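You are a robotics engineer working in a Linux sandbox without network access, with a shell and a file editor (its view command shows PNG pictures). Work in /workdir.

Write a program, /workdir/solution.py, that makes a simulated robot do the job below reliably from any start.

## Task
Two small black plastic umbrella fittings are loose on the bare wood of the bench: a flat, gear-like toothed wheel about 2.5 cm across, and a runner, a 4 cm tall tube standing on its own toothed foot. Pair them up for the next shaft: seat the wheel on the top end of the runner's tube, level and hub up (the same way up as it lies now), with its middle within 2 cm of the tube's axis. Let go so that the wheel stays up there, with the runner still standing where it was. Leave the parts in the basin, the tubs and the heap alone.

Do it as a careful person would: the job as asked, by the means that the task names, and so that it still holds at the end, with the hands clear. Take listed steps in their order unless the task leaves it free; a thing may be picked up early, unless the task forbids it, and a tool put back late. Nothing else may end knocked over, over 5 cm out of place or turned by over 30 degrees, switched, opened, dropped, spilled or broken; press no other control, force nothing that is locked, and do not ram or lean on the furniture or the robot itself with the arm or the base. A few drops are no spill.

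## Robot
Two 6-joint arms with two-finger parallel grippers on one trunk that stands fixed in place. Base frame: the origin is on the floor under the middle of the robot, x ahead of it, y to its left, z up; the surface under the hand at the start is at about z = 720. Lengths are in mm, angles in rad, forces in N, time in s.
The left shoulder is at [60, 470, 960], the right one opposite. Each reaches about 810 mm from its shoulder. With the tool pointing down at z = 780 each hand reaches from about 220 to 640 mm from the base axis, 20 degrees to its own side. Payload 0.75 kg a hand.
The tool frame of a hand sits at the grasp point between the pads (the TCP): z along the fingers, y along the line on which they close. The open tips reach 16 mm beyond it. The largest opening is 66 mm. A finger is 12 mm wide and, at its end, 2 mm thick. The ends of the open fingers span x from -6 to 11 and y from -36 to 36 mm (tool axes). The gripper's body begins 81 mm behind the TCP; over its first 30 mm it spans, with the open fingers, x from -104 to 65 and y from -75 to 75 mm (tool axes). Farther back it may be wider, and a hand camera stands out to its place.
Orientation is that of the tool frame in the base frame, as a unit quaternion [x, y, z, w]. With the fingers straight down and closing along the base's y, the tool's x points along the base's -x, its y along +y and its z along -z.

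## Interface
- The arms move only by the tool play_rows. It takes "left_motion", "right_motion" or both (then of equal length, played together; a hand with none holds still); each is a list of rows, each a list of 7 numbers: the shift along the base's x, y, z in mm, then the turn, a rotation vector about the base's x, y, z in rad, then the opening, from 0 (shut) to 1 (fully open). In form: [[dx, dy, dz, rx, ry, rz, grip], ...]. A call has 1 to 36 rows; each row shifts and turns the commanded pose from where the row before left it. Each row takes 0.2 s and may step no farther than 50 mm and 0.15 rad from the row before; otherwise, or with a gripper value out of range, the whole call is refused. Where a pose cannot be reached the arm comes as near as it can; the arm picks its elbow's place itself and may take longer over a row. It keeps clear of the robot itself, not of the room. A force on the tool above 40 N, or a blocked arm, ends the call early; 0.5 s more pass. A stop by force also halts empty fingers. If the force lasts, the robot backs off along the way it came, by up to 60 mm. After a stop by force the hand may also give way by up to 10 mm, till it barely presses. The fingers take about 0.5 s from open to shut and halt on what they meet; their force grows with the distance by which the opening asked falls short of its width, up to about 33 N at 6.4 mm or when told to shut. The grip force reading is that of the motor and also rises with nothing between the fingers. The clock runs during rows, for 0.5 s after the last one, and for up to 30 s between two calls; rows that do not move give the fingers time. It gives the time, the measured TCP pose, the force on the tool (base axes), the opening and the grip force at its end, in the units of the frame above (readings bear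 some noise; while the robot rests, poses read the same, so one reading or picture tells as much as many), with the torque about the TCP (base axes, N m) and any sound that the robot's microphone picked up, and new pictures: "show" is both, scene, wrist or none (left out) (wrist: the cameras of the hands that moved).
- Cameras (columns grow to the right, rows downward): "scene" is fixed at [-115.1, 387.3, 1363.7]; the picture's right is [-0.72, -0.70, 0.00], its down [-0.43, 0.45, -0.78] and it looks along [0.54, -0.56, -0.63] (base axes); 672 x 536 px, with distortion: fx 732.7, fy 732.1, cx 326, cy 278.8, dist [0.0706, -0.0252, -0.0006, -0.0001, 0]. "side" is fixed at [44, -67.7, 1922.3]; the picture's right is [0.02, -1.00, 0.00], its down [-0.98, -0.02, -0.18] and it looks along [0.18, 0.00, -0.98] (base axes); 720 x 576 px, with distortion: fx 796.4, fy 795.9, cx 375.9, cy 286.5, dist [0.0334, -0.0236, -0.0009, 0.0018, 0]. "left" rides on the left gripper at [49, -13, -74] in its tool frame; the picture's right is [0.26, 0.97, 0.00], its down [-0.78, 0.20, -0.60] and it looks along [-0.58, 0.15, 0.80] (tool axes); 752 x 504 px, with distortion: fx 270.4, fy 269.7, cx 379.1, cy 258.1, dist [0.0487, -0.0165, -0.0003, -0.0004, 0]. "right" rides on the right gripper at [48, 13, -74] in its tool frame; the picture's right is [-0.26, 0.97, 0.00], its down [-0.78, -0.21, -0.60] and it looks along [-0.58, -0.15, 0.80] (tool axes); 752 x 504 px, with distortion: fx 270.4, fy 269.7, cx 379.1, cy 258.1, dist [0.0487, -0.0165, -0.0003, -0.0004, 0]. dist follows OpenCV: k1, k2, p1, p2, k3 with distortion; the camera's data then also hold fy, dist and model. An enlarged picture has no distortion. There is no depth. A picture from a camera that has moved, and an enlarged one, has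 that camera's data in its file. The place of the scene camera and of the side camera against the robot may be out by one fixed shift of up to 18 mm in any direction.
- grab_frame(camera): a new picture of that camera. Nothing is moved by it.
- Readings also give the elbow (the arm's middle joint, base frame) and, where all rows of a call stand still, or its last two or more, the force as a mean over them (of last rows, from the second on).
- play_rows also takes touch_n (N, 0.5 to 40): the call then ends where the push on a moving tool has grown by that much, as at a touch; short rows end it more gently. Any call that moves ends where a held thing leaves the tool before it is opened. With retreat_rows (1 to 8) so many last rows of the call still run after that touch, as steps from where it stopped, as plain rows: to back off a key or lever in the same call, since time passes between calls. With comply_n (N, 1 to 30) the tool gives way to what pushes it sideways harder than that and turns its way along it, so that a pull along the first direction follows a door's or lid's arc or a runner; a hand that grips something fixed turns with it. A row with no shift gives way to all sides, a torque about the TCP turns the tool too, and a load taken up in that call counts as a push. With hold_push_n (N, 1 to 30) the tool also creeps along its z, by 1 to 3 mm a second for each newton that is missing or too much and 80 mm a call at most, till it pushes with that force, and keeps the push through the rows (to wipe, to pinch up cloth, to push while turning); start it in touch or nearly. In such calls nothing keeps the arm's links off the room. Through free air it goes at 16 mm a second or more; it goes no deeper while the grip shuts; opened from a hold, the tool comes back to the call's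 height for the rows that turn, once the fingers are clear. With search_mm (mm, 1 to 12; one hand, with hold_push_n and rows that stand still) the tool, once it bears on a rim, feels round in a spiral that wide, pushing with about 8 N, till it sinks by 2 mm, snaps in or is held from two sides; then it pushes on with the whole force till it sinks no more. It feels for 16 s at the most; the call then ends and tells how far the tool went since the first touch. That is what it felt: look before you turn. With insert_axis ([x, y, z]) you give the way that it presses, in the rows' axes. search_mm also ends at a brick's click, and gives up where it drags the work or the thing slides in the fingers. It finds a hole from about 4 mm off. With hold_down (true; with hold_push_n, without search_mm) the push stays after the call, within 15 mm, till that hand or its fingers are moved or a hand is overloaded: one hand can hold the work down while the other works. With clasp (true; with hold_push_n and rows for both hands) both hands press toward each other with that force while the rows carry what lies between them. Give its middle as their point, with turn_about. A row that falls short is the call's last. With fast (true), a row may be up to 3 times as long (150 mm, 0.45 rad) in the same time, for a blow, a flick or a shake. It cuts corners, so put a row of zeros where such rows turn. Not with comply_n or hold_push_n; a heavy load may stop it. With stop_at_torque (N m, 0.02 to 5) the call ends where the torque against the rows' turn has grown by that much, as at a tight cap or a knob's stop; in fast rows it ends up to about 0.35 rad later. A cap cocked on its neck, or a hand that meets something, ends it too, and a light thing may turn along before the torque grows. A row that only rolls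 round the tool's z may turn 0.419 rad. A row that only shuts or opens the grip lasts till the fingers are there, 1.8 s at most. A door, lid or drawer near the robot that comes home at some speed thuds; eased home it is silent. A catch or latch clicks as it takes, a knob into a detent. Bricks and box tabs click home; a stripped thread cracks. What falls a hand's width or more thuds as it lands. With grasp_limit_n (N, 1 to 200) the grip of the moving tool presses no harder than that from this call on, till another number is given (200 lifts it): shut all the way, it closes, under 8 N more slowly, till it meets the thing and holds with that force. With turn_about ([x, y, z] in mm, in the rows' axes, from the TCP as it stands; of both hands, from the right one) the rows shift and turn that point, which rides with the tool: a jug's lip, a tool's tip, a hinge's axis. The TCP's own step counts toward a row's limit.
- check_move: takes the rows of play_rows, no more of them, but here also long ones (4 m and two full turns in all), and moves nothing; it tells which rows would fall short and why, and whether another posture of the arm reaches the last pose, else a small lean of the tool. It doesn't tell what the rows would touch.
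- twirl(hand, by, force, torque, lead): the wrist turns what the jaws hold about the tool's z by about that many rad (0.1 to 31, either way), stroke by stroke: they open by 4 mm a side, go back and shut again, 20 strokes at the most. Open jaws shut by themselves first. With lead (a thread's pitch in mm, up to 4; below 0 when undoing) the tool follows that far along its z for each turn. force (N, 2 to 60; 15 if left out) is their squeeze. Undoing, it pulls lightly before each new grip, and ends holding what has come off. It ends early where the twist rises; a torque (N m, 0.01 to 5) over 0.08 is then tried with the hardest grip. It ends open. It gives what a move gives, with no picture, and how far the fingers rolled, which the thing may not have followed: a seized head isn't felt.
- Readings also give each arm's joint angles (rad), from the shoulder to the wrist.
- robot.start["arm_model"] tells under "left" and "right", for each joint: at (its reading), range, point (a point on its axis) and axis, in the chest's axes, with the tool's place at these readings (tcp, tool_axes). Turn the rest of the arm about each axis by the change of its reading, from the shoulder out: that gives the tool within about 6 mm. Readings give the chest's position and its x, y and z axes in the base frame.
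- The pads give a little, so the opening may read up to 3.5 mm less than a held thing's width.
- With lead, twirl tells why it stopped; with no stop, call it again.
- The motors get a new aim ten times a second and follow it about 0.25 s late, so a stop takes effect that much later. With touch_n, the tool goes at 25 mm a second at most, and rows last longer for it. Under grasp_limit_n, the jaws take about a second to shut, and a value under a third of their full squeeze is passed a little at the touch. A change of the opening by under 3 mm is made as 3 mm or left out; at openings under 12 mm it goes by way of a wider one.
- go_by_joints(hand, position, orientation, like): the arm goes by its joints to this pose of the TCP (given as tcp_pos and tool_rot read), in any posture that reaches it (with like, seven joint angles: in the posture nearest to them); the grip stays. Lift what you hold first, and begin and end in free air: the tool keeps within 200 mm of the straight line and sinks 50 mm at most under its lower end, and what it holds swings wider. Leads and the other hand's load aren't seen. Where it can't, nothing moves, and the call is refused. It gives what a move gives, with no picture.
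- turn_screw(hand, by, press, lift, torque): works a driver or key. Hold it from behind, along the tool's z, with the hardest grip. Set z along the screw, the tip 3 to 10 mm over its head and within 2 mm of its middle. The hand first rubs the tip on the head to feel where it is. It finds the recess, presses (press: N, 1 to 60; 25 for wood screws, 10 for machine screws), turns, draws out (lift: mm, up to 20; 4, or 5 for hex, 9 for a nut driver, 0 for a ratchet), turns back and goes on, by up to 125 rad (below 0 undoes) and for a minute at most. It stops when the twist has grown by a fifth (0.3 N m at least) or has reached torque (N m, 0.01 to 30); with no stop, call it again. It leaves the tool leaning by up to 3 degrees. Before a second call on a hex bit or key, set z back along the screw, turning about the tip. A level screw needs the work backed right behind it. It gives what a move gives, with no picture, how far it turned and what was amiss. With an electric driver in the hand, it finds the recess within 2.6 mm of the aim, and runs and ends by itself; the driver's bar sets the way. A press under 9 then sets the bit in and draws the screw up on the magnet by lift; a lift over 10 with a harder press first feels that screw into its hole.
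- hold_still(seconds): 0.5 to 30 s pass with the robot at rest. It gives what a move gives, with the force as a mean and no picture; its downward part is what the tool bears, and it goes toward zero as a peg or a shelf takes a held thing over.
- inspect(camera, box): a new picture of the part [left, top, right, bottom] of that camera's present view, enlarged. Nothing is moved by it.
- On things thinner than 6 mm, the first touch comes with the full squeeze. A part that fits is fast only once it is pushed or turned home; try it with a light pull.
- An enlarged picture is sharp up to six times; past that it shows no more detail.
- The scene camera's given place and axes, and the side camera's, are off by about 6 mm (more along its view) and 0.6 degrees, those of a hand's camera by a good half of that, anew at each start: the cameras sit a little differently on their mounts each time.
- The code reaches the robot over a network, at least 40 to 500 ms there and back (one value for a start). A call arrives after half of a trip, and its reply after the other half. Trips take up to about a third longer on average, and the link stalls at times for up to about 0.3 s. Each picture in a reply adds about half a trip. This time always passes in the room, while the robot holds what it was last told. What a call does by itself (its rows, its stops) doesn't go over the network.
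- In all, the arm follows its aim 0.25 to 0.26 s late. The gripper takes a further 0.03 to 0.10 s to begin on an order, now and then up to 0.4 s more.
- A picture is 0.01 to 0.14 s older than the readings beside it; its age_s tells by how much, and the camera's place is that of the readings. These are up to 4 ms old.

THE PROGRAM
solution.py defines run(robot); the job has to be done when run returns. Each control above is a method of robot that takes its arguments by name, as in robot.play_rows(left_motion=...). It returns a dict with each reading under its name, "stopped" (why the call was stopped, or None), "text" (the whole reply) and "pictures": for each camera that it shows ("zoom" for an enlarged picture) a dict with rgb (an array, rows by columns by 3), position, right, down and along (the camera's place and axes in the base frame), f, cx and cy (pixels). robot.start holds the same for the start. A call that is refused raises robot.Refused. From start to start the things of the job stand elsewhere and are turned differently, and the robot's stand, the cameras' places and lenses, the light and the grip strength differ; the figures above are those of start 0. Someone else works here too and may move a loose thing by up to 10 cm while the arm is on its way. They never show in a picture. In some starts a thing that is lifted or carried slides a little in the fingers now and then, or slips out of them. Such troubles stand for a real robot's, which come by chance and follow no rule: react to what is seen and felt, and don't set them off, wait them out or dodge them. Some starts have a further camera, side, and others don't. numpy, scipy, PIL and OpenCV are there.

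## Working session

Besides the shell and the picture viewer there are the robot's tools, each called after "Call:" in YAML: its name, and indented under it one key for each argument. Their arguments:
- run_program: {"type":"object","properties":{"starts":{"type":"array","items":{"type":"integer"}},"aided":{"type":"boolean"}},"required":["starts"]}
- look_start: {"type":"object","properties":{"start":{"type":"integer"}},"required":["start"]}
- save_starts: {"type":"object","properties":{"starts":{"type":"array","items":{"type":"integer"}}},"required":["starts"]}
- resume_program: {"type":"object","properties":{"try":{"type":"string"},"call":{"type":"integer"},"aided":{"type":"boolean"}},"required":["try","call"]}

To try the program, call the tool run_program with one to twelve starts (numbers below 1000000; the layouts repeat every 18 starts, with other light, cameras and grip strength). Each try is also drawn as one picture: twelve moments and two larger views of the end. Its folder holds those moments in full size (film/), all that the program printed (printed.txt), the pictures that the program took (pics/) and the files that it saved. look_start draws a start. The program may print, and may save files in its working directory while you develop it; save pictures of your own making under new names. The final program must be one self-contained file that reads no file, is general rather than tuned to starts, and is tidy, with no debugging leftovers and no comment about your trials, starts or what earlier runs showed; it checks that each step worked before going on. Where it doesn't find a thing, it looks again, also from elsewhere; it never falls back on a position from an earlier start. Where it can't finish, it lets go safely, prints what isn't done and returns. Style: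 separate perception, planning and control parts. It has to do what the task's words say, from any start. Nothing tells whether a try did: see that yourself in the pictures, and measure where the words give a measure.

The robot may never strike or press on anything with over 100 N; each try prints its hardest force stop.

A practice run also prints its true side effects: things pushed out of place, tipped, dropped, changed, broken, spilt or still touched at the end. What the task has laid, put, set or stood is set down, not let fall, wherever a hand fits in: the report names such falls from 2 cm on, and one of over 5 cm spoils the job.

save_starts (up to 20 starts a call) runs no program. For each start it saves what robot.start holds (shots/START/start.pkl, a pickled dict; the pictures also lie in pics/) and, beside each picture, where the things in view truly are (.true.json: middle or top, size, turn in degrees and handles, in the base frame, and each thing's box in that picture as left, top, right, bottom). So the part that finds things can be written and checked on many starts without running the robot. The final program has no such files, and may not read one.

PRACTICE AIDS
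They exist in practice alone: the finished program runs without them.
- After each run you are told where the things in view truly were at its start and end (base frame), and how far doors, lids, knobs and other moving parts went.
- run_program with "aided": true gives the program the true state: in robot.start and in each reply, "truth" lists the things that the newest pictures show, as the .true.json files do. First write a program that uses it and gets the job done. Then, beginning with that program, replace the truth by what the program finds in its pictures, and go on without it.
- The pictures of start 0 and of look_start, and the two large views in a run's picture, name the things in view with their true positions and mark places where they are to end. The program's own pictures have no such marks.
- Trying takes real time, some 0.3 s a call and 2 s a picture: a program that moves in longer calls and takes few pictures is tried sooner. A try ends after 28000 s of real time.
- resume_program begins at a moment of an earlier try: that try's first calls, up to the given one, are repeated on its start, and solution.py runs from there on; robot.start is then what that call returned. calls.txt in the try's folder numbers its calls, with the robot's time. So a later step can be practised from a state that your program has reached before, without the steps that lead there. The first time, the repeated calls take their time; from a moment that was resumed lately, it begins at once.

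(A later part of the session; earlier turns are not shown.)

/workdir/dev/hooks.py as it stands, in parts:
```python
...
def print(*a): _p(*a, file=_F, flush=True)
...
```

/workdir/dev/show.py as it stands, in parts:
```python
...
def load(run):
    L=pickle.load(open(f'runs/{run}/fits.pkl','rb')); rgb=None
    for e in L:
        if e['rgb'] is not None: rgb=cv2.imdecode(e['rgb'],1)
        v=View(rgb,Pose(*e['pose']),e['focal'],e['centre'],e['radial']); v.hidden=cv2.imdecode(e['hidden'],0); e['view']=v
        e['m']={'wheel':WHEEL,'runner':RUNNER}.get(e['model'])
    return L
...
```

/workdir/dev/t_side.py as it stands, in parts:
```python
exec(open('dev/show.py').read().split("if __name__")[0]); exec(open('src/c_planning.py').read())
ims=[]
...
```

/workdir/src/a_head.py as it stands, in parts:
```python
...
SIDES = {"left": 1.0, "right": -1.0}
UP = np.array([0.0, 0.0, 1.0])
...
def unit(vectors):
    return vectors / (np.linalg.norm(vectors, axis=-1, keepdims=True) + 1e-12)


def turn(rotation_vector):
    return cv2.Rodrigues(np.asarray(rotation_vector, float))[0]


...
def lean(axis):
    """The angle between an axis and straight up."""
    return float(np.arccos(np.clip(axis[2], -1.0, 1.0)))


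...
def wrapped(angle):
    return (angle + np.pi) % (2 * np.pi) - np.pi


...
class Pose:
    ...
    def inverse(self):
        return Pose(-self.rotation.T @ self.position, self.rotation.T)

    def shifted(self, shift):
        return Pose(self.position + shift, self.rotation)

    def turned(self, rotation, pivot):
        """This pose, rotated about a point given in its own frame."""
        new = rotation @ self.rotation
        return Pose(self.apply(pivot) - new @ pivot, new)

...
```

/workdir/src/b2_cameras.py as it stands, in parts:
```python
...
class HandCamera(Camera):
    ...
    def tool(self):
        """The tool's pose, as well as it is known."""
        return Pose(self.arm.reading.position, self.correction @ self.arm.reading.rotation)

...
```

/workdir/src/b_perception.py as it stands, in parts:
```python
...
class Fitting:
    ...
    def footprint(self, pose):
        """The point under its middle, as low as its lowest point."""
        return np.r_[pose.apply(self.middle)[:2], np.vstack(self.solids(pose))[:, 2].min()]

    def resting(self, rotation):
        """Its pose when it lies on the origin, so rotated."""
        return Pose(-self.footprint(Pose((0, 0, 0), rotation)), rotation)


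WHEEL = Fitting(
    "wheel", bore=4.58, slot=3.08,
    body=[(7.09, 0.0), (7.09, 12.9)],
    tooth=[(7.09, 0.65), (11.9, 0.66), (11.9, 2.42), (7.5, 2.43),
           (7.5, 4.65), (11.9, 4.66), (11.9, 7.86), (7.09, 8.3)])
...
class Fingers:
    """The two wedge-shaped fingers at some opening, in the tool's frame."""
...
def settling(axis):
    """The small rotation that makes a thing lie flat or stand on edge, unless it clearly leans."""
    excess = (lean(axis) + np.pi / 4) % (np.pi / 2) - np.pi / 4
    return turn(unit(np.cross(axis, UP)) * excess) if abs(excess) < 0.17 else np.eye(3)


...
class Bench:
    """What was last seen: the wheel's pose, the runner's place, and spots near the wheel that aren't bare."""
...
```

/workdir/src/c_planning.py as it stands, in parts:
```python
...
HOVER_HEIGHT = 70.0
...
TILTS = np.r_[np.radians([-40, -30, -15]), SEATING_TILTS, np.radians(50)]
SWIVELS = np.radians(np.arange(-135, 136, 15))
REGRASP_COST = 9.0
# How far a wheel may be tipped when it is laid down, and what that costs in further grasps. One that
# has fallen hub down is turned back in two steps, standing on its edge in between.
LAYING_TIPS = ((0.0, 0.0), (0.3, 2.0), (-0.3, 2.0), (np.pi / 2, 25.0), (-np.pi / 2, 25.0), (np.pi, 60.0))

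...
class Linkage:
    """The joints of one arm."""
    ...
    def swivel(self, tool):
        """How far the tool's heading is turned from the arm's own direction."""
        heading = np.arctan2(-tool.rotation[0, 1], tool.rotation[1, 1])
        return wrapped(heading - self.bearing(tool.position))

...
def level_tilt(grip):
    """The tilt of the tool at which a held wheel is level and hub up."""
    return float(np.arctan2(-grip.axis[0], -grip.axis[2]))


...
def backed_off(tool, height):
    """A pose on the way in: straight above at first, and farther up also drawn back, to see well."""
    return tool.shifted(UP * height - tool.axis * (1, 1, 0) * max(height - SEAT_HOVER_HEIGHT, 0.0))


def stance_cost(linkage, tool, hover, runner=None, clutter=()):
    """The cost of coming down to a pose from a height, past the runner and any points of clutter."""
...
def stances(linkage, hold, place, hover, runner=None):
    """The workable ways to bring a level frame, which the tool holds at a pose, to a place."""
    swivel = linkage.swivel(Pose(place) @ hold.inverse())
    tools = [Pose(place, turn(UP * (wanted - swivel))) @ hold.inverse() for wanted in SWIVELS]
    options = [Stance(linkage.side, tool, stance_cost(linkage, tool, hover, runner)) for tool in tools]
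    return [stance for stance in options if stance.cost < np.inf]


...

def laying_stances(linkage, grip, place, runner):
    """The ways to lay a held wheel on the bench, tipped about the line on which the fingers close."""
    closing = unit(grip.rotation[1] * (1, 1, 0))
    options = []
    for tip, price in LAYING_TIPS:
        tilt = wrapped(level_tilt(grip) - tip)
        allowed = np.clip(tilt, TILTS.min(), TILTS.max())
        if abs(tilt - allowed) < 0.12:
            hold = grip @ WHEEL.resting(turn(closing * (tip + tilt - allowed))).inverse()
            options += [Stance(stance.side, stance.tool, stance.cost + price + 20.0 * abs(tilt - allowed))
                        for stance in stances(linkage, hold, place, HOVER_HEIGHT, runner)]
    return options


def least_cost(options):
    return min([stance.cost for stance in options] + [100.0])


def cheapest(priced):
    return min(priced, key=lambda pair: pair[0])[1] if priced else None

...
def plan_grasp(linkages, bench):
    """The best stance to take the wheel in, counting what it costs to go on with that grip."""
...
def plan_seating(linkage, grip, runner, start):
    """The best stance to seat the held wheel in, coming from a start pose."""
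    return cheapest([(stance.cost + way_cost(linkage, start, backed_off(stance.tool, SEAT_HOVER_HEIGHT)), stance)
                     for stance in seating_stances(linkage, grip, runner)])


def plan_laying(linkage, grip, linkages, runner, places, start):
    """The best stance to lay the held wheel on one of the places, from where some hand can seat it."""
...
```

```bash
cd /workdir; cat > dev/t_plan.py <<'EOF'
import pickle,json,time,sys
exec(''.join(open(f'src/{n}.py').read() for n in ('a_head','b_perception','c_planning')))
np.set_printoptions(precision=0,suppress=True,linewidth=200)
rng=np.random.default_rng(0)
def tilt(T): return np.degrees(np.arctan2(-T.rotation[2,0],-T.rotation[2,2]))
mode=sys.argv[1]
for i in range(18):
    s=pickle.load(open(f'shots/{i}/start.pkl','rb'))
    th=json.load(open(f'shots/{i}/pics/000_scene.true.json'))['things']
    W=np.array([t for t in th if 'notch' in t['name']][0]['centre']);R=np.array([t for t in th if 'runner' in t['name']][0]['centre']); W[2]=R[2]=720
    L={h:Linkage(s,h) for h in SIDES}
    a=rng.uniform(0,6.28); ax=np.array([np.cos(a),np.sin(a),0])
    tip={'up':0,'down':np.pi,'edge':np.pi/2,'lean':2.8,'upnear':0}[mode]
    if mode in('lean','upnear'): W=R+np.cross(UP,ax)*(-20 if mode=='lean' else 24)
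    wheel=WHEEL.resting(turn(ax*tip)).shifted(W); out=f'{i} '; t=time.time()
    for step in range(6):
        g=plan_grasp(L.values(),Bench(wheel,R,np.zeros((0,3))))
        if g is None: out+=' NO GRASP'; break
        l=L[g.side]; grip=g.tool.inverse()@wheel
        out+=' | %s t%.0f s%.0f c%.1f'%(g.side[0],tilt(g.tool),np.degrees(l.swivel(g.tool)),g.cost)
        p=plan_seating(l,grip,R,backed_off(g.tool,70))
        if p: out+=' SEAT s%.0f c%.1f'%(np.degrees(l.swivel(p.tool)),p.cost); break
        places=np.array([(x,y,720.) for x in range(240,470,30) for y in range(-300,301,40) if np.hypot(x-R[0],y-R[1])>55])
        p=plan_laying(l,grip,list(L.values()),R,places,backed_off(g.tool,70))
        if p is None: out+=' NO LAY'; break
        w=p.tool@grip; out+=' lay t%.0f s%.0f c%.1f %s lean %.0f'%(tilt(p.tool),np.degrees(l.swivel(p.tool)),p.cost,w.position[:2],np.degrees(lean(w.axis)))
        Rr=settling(w.axis)@w.rotation if lean(w.axis)>0.6 else np.eye(3)
        wheel=WHEEL.resting(Rr).shifted(WHEEL.footprint(w))
    print(out,'%.1fs'%(time.time()-t))
EOF
for m in up down edge lean upnear; do python3 dev/t_plan.py $m > dev/o_$m.txt 2>&1 & done; wait; cat dev/o_up.txt; for m in down edge lean upnear; do echo $m; head -12 dev/o_$m.txt; done
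```

```text
0  | l t30 s-75 c1.5 SEAT s-30 c1.1 0.9s
1  | l t24 s-75 c0.9 SEAT s-45 c0.5 0.7s
2  | r t30 s-30 c1.7 SEAT s-30 c1.0 0.8s
3  | l t24 s-60 c0.7 SEAT s0 c0.9 0.7s
4  | l t30 s30 c0.9 SEAT s-0 c2.2 0.6s
5  | r t18 s0 c0.7 SEAT s45 c0.4 0.8s
6  | l t18 s-30 c0.2 SEAT s-15 c0.0 0.5s
7  | r t24 s0 c0.8 SEAT s-60 c0.7 0.8s
8  | l t18 s-30 c0.2 SEAT s0 c0.0 0.7s
9  | l t6 s0 c0.1 lay t6 s0 c0.0 [360.  20.] lean 0 | r t18 s0 c0.0 SEAT s-0 c0.0 5.4s
10  | l t18 s60 c0.9 SEAT s15 c0.0 0.6s
11  | l t18 s-75 c0.9 SEAT s-30 c0.2 0.7s
12  | r t30 s0 c3.0 SEAT s-45 c1.1 0.6s
13  | l t30 s-45 c0.3 SEAT s0 c2.0 0.4s
14  | l t18 s-15 c0.1 SEAT s15 c0.2 0.6s
15  | r t12 s-75 c0.9 SEAT s-45 c0.7 0.8s
16  | r t18 s-30 c0.2 SEAT s0 c0.0 0.8s
17  | r t18 s60 c0.7 SEAT s45 c0.3 0.9s
down
0  | l t-40 s89 c2.6 lay t50 s-60 c26.9 [363.  26.] lean 90 | r t18 s0 c0.0 lay t18 s0 c25.0 [363.  26.] lean 90 | r t18 s0 c0.0 lay t18 s0 c25.0 [363.  26.] lean 90 | r t18 s0 c0.0 lay t18 s0 c25.0 [363.  26.] lean 90 | r t18 s0 c0.0 lay t18 s0 c25.0 [363.  26.] lean 90 | r t18 s0 c0.0 lay t18 s0 c25.0 [363.  26.] lean 90 14.0s
1  | l t-40 s29 c1.3 lay t50 s-46 c26.6 [273. -54.] lean 90 | l t42 s-45 c0.4 lay t42 s-46 c25.7 [302. -54.] lean 90 | r t50 s15 c8.0 lay t-23 s-29 c2.1 [302. -99.] lean 17 | r t24 s60 c0.6 SEAT s-0 c0.2 7.9s
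2  | l t50 s-30 c3.2 lay t-40 s73 c27.9 [306.  62.] lean 90 | l t-15 s75 c0.9 lay t-15 s44 c25.3 [306.  58.] lean 90 | l t-15 s45 c0.3 lay t-15 s44 c25.3 [306.  58.] lean 90 | l t-15 s45 c0.3 lay t-15 s44 c25.3 [306.  58.] lean 90 | l t-15 s45 c0.3 lay t-15 s44 c25.3 [306.  58.] lean 90 | l t-15 s45 c0.3 lay t-15 s44 c25.3 [306.  58.] lean 90 8.3s
3  | l t-40 s74 c2.0 lay t50 s46 c26.5 [414.  60.] lean 90 | l t6 s45 c0.4 lay t6 s15 c25.0 [444. 103.] lean 90 | l t6 s15 c0.0 lay t6 s15 c25.0 [444. 103.] lean 90 | l t6 s15 c0.0 lay t6 s15 c25.0 [444. 103.] lean 90 | l t6 s15 c0.0 lay t6 s15 c25.0 [444. 103.] lean 90 | l t6 s15 c0.0 lay t6 s15 c25.0 [444. 103.] lean 90 7.9s
4  | l t50 s-30 c3.2 lay t-40 s89 c27.0 [306.  63.] lean 90 | l t-15 s90 c1.3 lay t-15 s30 c25.3 [306.  57.] lean 90 | l t6 s30 c0.1 lay t6 s15 c25.1 [365.  16.] lean 90 | l t50 s15 c10.1 lay t-23 s74 c2.9 [302.  60.] lean 17 | r t18 s15 c0.1 SEAT s-0 c0.0 6.9s
5  | l t50 s-30 c2.9 lay t-40 s72 c28.0 [306.  62.] lean 90 | l t-15 s75 c0.9 lay t-15 s43 c25.3 [306.  58.] lean 90 | l t-15 s45 c0.3 lay t-15 s43 c25.3 [306.  58.] lean 90 | l t-15 s45 c0.3 lay t-15 s43 c25.3 [306.  58.] lean 90 | l t-15 s45 c0.3 lay t-15 s43 c25.3 [306.  58.] lean 90 | l t6 s30 c0.1 lay t6 s14 c25.1 [365.  16.] lean 90 5.7s
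6  | l t50 s-45 c2.2 lay t-40 s-43 c25.9 [300. 174.] lean 90 | l t-40 s134 c3.4 SEAT s46 c6.5 1.3s
7  | l t50 s-30 c2.0 lay t-40 s90 c27.0 [306.  63.] lean 90 | l t-15 s90 c1.3 lay t-15 s30 c25.3 [306.  57.] lean 90 | l t6 s30 c0.1 lay t6 s15 c25.1 [365.  16.] lean 90 | l t50 s15 c10.1 lay t-23 s75 c2.9 [302.  61.] lean 17 | r t18 s15 c0.1 SEAT s60 c0.6 4.5s
8  | l t50 s-45 c2.2 lay t-40 s-30 c25.8 [363. 254.] lean 90 | l t42 s-31 c0.5 lay t-31 s-30 c2.1 [391. 258.] lean 17 | l t18 s75 c0.9 SEAT s15 c0.0 2.6s
9  | l t50 s-45 c2.2 lay t-40 s87 c27.0 [306.  63.] lean 90 | l t-15 s90 c1.3 lay t-15 s29 c25.3 [305.  57.] lean 90 | l t6 s30 c0.1 lay t6 s14 c25.1 [365.  15.] lean 90 | l t50 s15 c10.1 lay t-23 s73 c2.9 [302.  60.] lean 17 | r t18 s15 c0.1 SEAT s-0 c0.0 4.7s
10  | l t-40 s59 c2.0 lay t50 s45 c26.5 [444.  60.] lean 90 | l t42 s45 c0.3 lay t42 s45 c25.3 [444.  60.] lean 90 | l t42 s45 c0.3 lay t42 s45 c25.3 [444.  60.] lean 90 | l t42 s45 c0.3 lay t42 s45 c25.3 [444.  60.] lean 90 | l t42 s45 c0.3 lay t42 s45 c25.3 [444.  60.] lean 90 | l t42 s45 c0.3 lay t42 s45 c25.3 [444.  60.] lean 90 5.1s
11  | l t-40 s59 c1.7 lay t50 s46 c26.5 [444.  60.] lean 90 | l t42 s45 c0.3 lay t42 s46 c25.4 [444.  60.] lean 90 | l t42 s45 c0.3 lay t42 s46 c25.4 [444.  60.] lean 90 | l t42 s45 c0.3 lay t42 s46 c25.4 [444.  60.] lean 90 | l t42 s45 c0.3 lay t42 s46 c25.4 [444.  60.] lean 90 | l t42 s45 c0.3 lay t42 s46 c25.4 [444.  60.] lean 90 4.9s
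edge
0  | r t30 s75 c1.1 lay t30 s45 c25.4 [302.  54.] lean 90 | l t50 s-15 c8.0 lay t-23 s-59 c3.4 [329.  58.] lean 17 | r t18 s0 c0.4 SEAT s30 c0.2 6.9s
1  | l t-40 s58 c1.1 SEAT s-61 c6.7 0.3s
2  | l t30 s-30 c0.6 lay t30 s-45 c25.4 [361.  26.] lean 90 | r t50 s31 c1.9 lay t-23 s16 c2.1 [ 331. -138.] lean 17 | r t18 s-60 c0.8 SEAT s-15 c0.0 6.9s
3  | l t-40 s-29 c4.3 SEAT s-30 c6.8 0.2s
4  | l t-40 s-119 c7.9 SEAT s31 c8.4 0.2s
5  | r t30 s0 c3.5 lay t-40 s-14 c5.4 [ 362. -299.] lean 20 | r t24 s75 c1.0 SEAT s60 c0.7 3.5s
6  | l t50 s-15 c4.0 lay t-23 s29 c2.2 [452. 260.] lean 17 | l t18 s-60 c0.6 SEAT s0 c0.0 2.8s
7  | l t36 s46 c3.2 lay t-37 s90 c3.5 [302.  61.] lean 17 | r t18 s15 c0.1 SEAT s60 c0.6 2.2s
8  | l t50 s-31 c1.7 lay t-23 s-0 c2.1 [331. 139.] lean 17 | l t18 s-60 c0.8 SEAT s-15 c0.0 2.4s
9  | l t-30 s-89 c3.6 lay t43 s-60 c2.9 [361.  22.] lean 17 | r t18 s0 c0.0 SEAT s-0 c0.0 2.4s
10  | l t36 s76 c2.5 lay t-37 s-28 c2.5 [300. 178.] lean 17 | l t18 s-75 c1.0 SEAT s-15 c0.0 2.1s
11  | l t-40 s-44 c1.4 SEAT s-45 c6.4 0.1s
lean
0  | r t36 s-91 c7.4 lay t-34 s-2 c25.0 [ 396. -297.] lean 90 | r t50 s-0 c2.4 lay t-23 s-30 c2.2 [ 392. -180.] lean 17 | r t12 s-60 c0.6 SEAT s-15 c0.3 7.6s
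1  | l t24 s-120 c9.6 lay t-40 s133 c31.0 [272.  66.] lean 96 | l t42 s-45 c0.9 lay t42 s-46 c25.7 [303. -54.] lean 90 | r t6 s0 c0.0 lay t6 s0 c25.0 [363. -14.] lean 90 | r t50 s0 c5.7 lay t-23 s15 c2.0 [ 331. -138.] lean 17 | r t24 s60 c0.7 SEAT s-0 c0.2 11.7s
2  | r t42 s61 c7.4 lay t-28 s1 c25.0 [ 365. -216.] lean 90 | r t42 s0 c4.9 lay t-31 s1 c2.0 [ 361. -219.] lean 17 | r t18 s75 c0.9 SEAT s15 c0.0 3.4s
3  | r t42 s45 c8.7 lay t-29 s-73 c26.0 [306. -61.] lean 90 | r t-15 s-75 c0.9 lay t-15 s-29 c25.3 [305. -56.] lean 90 | r t6 s-30 c0.1 lay t6 s-15 c25.0 [304. -55.] lean 90 | r t6 s-15 c0.0 lay t6 s-15 c25.0 [304. -55.] lean 90 | r t6 s-15 c0.0 lay t6 s-15 c25.0 [304. -55.] lean 90 | r t6 s-15 c0.0 lay t6 s-15 c25.0 [304. -55.] lean 90 7.8s
4  | r t50 s-30 c7.4 lay t-21 s-30 c25.2 [ 366. -138.] lean 90 | r t36 s-31 c3.2 lay t-37 s-44 c2.6 [ 362. -220.] lean 17 | r t18 s75 c0.9 SEAT s15 c0.0 3.4s
5  | r t50 s15 c6.3 lay t-20 s0 c25.1 [303. -95.] lean 90 | r t-15 s0 c0.0 lay t-15 s0 c25.0 [334. -95.] lean 90 | r t-15 s0 c0.0 lay t-15 s0 c25.0 [334. -95.] lean 90 | r t-15 s0 c0.0 lay t-15 s0 c25.0 [334. -95.] lean 90 | r t-15 s0 c0.0 lay t-15 s0 c25.0 [334. -95.] lean 90 | r t-15 s0 c0.0 lay t-15 s0 c25.0 [334. -95.] lean 90 6.5s
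6  | l t50 s-30 c11.1 lay t-22 s-29 c25.2 [301.  94.] lean 90 | l t42 s-15 c9.0 lay t-31 s-14 c2.0 [361. 218.] lean 17 | l t18 s75 c0.9 SEAT s15 c0.0 3.3s
7  | r t42 s-46 c5.8 lay t-28 s-45 c25.3 [ 336. -139.] lean 90 | r t30 s-46 c2.7 lay t-40 s-1 c4.6 [ 302. -218.] lean 20 | r t24 s75 c1.0 SEAT s60 c0.7 3.0s
8  | l t50 s-30 c9.2 lay t-21 s-30 c25.2 [301.  94.] lean 90 | l t50 s-31 c1.3 lay t-23 s-15 c2.1 [331. 138.] lean 17 | l t18 s-60 c0.8 SEAT s-15 c0.0 2.5s
9  | r t42 s45 c6.4 lay t-29 s1 c25.0 [ 365. -216.] lean 90 | r t42 s-0 c4.8 lay t-31 s0 c2.0 [ 361. -219.] lean 17 | r t18 s-75 c0.9 SEAT s-15 c0.0 2.1s
10  | r t24 s-30 c9.0 lay t-40 s-135 c31.5 [421.  14.] lean 96 | l t50 s-31 c1.9 lay t-23 s-43 c2.3 [360. 138.] lean 17 | l t18 s-60 c0.6 SEAT s0 c0.0 2.7s
11  | r t50 s30 c6.5 lay t-20 s105 c27.5 [384. -18.] lean 90 | l t24 s30 c0.2 lay t24 s30 c25.2 [414.  22.] lean 90 | l t18 s30 c0.2 lay t18 s15 c25.0 [414.  23.] lean 90 | l t18 s15 c0.0 lay t18 s15 c25.0 [414.  23.] lean 90 | l t18 s15 c0.0 lay t18 s15 c25.0 [414.  23.] lean 90 | l t18 s15 c0.0 lay t18 s15 c25.0 [414.  23.] lean 90 4.6s
upnear
0  | r t12 s90 c5.0 SEAT s15 c0.3 0.6s
1  | l t12 s60 c4.5 SEAT s15 c0.3 0.8s
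2  | l t36 s-30 c8.0 SEAT s-15 c3.7 0.5s
3  | l t30 s-30 c6.7 SEAT s-15 c1.1 0.4s
4  | r t-15 s135 c13.8 lay t-15 s15 c0.0 [ 330. -100.] lean 0 | r t18 s-60 c0.6 SEAT s-15 c0.0 5.0s
5  | r t12 s-135 c12.8 SEAT s-30 c0.5 0.5s
6  NO GRASP 0.2s
7  | r t12 s135 c7.8 SEAT s45 c0.7 0.7s
8  | r t12 s45 c5.1 SEAT s15 c0.3 0.6s
9  | r t-15 s-135 c10.5 lay t-15 s-15 c0.0 [ 450. -260.] lean 0 | r t18 s60 c0.6 SEAT s15 c0.0 5.0s
10  | r t6 s135 c9.7 SEAT s15 c1.1 0.8s
11  | l t18 s-30 c5.8 SEAT s-30 c0.2 0.9s
```

```bash
cd /workdir; python3 - <<'EOF'
def cut(s,a,b): return s[s.index(a):s.index(b)]
p='src/c_planning.py'; s=open(p).read()
s=s.replace(cut(s,'def laying_stances(','def least_cost('),'''def laying_stances(linkage, grip, place, runner):
    """The ways to lay a held wheel on the bench, tipped about the line on which the fingers close."""
    closing = unit(grip.rotation[1] * (1, 1, 0))
    options = []
    for tip, price in LAYING_TIPS:
        wanted = wrapped(level_tilt(grip) - tip)
        tilt = np.clip(wanted, TILTS.min(), TILTS.max())
        if abs(wanted - tilt) > 0.12:
            continue
        hold = grip @ WHEEL.resting(turn(closing * (tip + wanted - tilt))).inverse()
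        for stance in stances(linkage, hold, place, HOVER_HEIGHT, runner):
            stance.cost += price + 20.0 * abs(wanted - tilt)
            if abs(tip) == ON_EDGE:
                swing = turn(stance.tool.rotation[:, 1] * (tilt + np.sign(tip) * 0.66))
                stance.cost += stance_cost(linkage, stance.tool.turned(swing, Fingers.middle), HOVER_HEIGHT, runner)
            options.append(stance)
    return [stance for stance in options if stance.cost < np.inf]


''')
s=s.replace("REGRASP_COST = 9.0\n","REGRASP_COST = 9.0\nON_EDGE = np.pi / 2\n").replace("(np.pi / 2, 25.0), (-np.pi / 2, 25.0)","(ON_EDGE, 25.0), (-ON_EDGE, 25.0)")
s=s.replace("np.arange(-135, 136, 15)","np.arange(-150, 151, 15)")
open(p,'w').write(s)
EOF
for m in down edge lean upnear; do python3 dev/t_plan.py $m > dev/o_$m.txt 2>&1 & done; wait; for m in down edge lean upnear; do echo $m; awk -F'|' '{printf "%d%s ", NF-1, ($0~/SEAT/?"":"X")}' dev/o_$m.txt; echo; done; head -6 dev/o_down.txt; grep -v SEAT dev/o_{down,edge,lean,upnear}.txt
```

```text
down
3 2 2 2 2 3 2 3 2 3 2 2 3 3 2 2 2 2 
edge
2 1 2 1 1 2 2 2 1 2 2 1 2 2 2 2 2 2 
lean
3 2 2 2 2 2 2 3 2 2 3 2 2 2 2 2 2 3 
upnear
1 1 1 1 2 1 2 1 1 2 1 1 1 1 1 1 0X 1 
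0  | l t50 s-61 c2.5 lay t-40 s90 c30.6 [365.  64.] lean 90 | r t36 s-30 c1.2 lay t-37 s15 c2.7 [ 391. -299.] lean 17 | r t18 s75 c1.0 SEAT s30 c0.2 7.0s
1  | l t-40 s29 c1.3 lay t50 s-47 c32.7 [301. 106.] lean 90 | l t-40 s-44 c6.8 SEAT s-31 c6.4 3.2s
2  | l t50 s-30 c3.2 lay t-40 s-59 c29.6 [327.  94.] lean 90 | l t-40 s119 c2.8 SEAT s30 c8.5 3.4s
3  | l t50 s-30 c2.0 lay t-40 s-45 c26.4 [361. 254.] lean 90 | l t-40 s133 c3.4 SEAT s30 c7.3 3.4s
4  | l t50 s-30 c3.2 lay t-40 s-59 c29.6 [327.  94.] lean 90 | l t-40 s119 c2.8 SEAT s30 c7.8 3.0s
5  | l t50 s-30 c2.9 lay t-40 s-60 c29.7 [327.  94.] lean 90 | l t42 s-61 c0.6 lay t-31 s73 c3.2 [302.  60.] lean 17 | r t18 s15 c0.1 SEAT s45 c0.4 5.2s
dev/o_upnear.txt:16  NO GRASP 0.2s
```

```bash
cd /workdir && ls . src dev runs && wc -l src/* && cat dev/build.sh && cat src/a_head.py
```

```text
.:
dev
pics
runs
shots
solution.py
src
start0

dev:
a.png
an2.py
an_moves.py
b.png
build.sh
cal.py
final.py
fing.py
h_drift.py
hooks.py
lg.sh
m_left_0.png
m_left_1.png
m_left_2.png
m_right_0.png
m_right_1.png
m_right_2.png
m_scene_0.png
m_scene_1.png
m_scene_2.png
m_side_0.png
m_side_1.png
m_side_2.png
o_down.txt
o_edge.txt
o_lean.txt
o_up.txt
o_upnear.txt
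p1.py
p2.py
p3.py
p4.py
per.py
plat.py
plib.py
plibq.py
plot.py
runner.png
show.py
src_v013
t_det.py
t_fall.py
t_plan.py
t_seat.py
t_seat2.py
t_side.py
t_zoom.py
wheel.png

runs:
002_start3
003_start6
004_start15
004_start6
005_start10
006_start12
007_start13
007_start4
007_start8
008_start8
009_start8
010_start0
010_start10
010_start2
010_start9
011_start2
011_start3
011_start9
012_start19
012_start22
012_start23
012_start25
012_start29
012_start30
012_start31
012_start33
013_start36
013_start37
013_start38
013_start39
013_start40
013_start41
013_start42
013_start43
013_start44
013_start45
013_start46
013_start47
014_start3

src:
a_head.py
b2_cameras.py
b_perception.py
c_planning.py
d_control.py
  115 src/a_head.py
  146 src/b2_cameras.py
  491 src/b_perception.py
  260 src/c_planning.py
  345 src/d_control.py
 1357 total
#!/bin/sh
cd /workdir
cat src/a_head.py src/b_perception.py src/b2_cameras.py src/c_planning.py src/d_control.py > dev/final.py
if [ "$1" = final ]; then cp dev/final.py solution.py; else cat dev/final.py dev/hooks.py > solution.py; fi
python3 -c "import ast;ast.parse(open('solution.py').read())" && wc -l solution.py
"""Seat the toothed wheel, level and hub up, on the top end of the runner's tube.

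The fixed cameras tell roughly where the two fittings are. From there on the
working hand steers by its own camera: edge models of its fingers, the wheel
and the runner are fitted to enlarged pictures, which gives their relative
places however far the arm's own readings are out.

Lengths are in mm and angles in rad.
"""

import functools
import itertools
from dataclasses import dataclass

import cv2
import numpy as np
from scipy.spatial.transform import Rotation

BENCH_Z = 720.0
WORK_AREA = ((180.0, 720.0), (-440.0, 440.0))
SIDES = {"left": 1.0, "right": -1.0}
UP = np.array([0.0, 0.0, 1.0])


# ---------------------------------------------------------------------------
# Geometry
# ---------------------------------------------------------------------------

def unit(vectors):
    return vectors / (np.linalg.norm(vectors, axis=-1, keepdims=True) + 1e-12)


def turn(rotation_vector):
    return cv2.Rodrigues(np.asarray(rotation_vector, float))[0]


def turn_vector(rotation):
    return Rotation.from_matrix(rotation).as_rotvec()


def lean(axis):
    """The angle between an axis and straight up."""
    return float(np.arccos(np.clip(axis[2], -1.0, 1.0)))


def righting(axis):
    """The smallest rotation that turns an axis straight up."""
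    return turn(unit(np.cross(axis, UP)) * lean(axis))


def wrapped(angle):
    return (angle + np.pi) % (2 * np.pi) - np.pi


def ring(radius, z, angles):
    return np.c_[radius * np.cos(angles), radius * np.sin(angles), np.full(len(angles), z)]


def full_circle(count):
    return np.linspace(0.0, 2 * np.pi, count, endpoint=False)


def line_samples(start, end, count):
    """Evenly spread points on a line, and the line's direction at each."""
    shares = (np.arange(count) + 0.5) / count
    return start + np.outer(shares, end - start), np.tile(unit(end - start), (count, 1))


def stacked(samples):
    return tuple(np.vstack(column) for column in zip(*samples))


class Pose:
    """A rigid placement."""

    def __init__(self, position, rotation=None):
        self.position = np.array(position, float)
        self.rotation = np.eye(3) if rotation is None else np.array(rotation, float)

    def __matmul__(self, other):
        return Pose(self.apply(other.position), self.rotation @ other.rotation)

    @property
    def axis(self):
        return self.rotation[:, 2]

    def apply(self, points):
        return self.position + np.asarray(points) @ self.rotation.T

    def inverse(self):
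        return Pose(-self.rotation.T @ self.position, self.rotation.T)

    def shifted(self, shift):
        return Pose(self.position + shift, self.rotation)

    def turned(self, rotation, pivot):
        """This pose, rotated about a point given in its own frame."""
        new = rotation @ self.rotation
        return Pose(self.apply(pivot) - new @ pivot, new)

    def step_to(self, other):
        """The shift and the rotation vector that lead to another pose."""
        return np.r_[other.position - self.position, turn_vector(other.rotation @ self.rotation.T)]

    def stepped(self, step):
        return Pose(self.position + step[:3], turn(step[3:]) @ self.rotation)

    def way_to(self, other, max_shift, max_turn, least_steps=1):
        """Poses along the straight way to another one, in steps within the limits."""
        step = self.step_to(other)
        shift, swing = np.linalg.norm(step.reshape(2, 3), axis=1)
        count = int(np.ceil(max(shift / max_shift, swing / max_turn, least_steps, 1)))
        return [self.stepped(step * k / count) for k in range(1, count + 1)]
```

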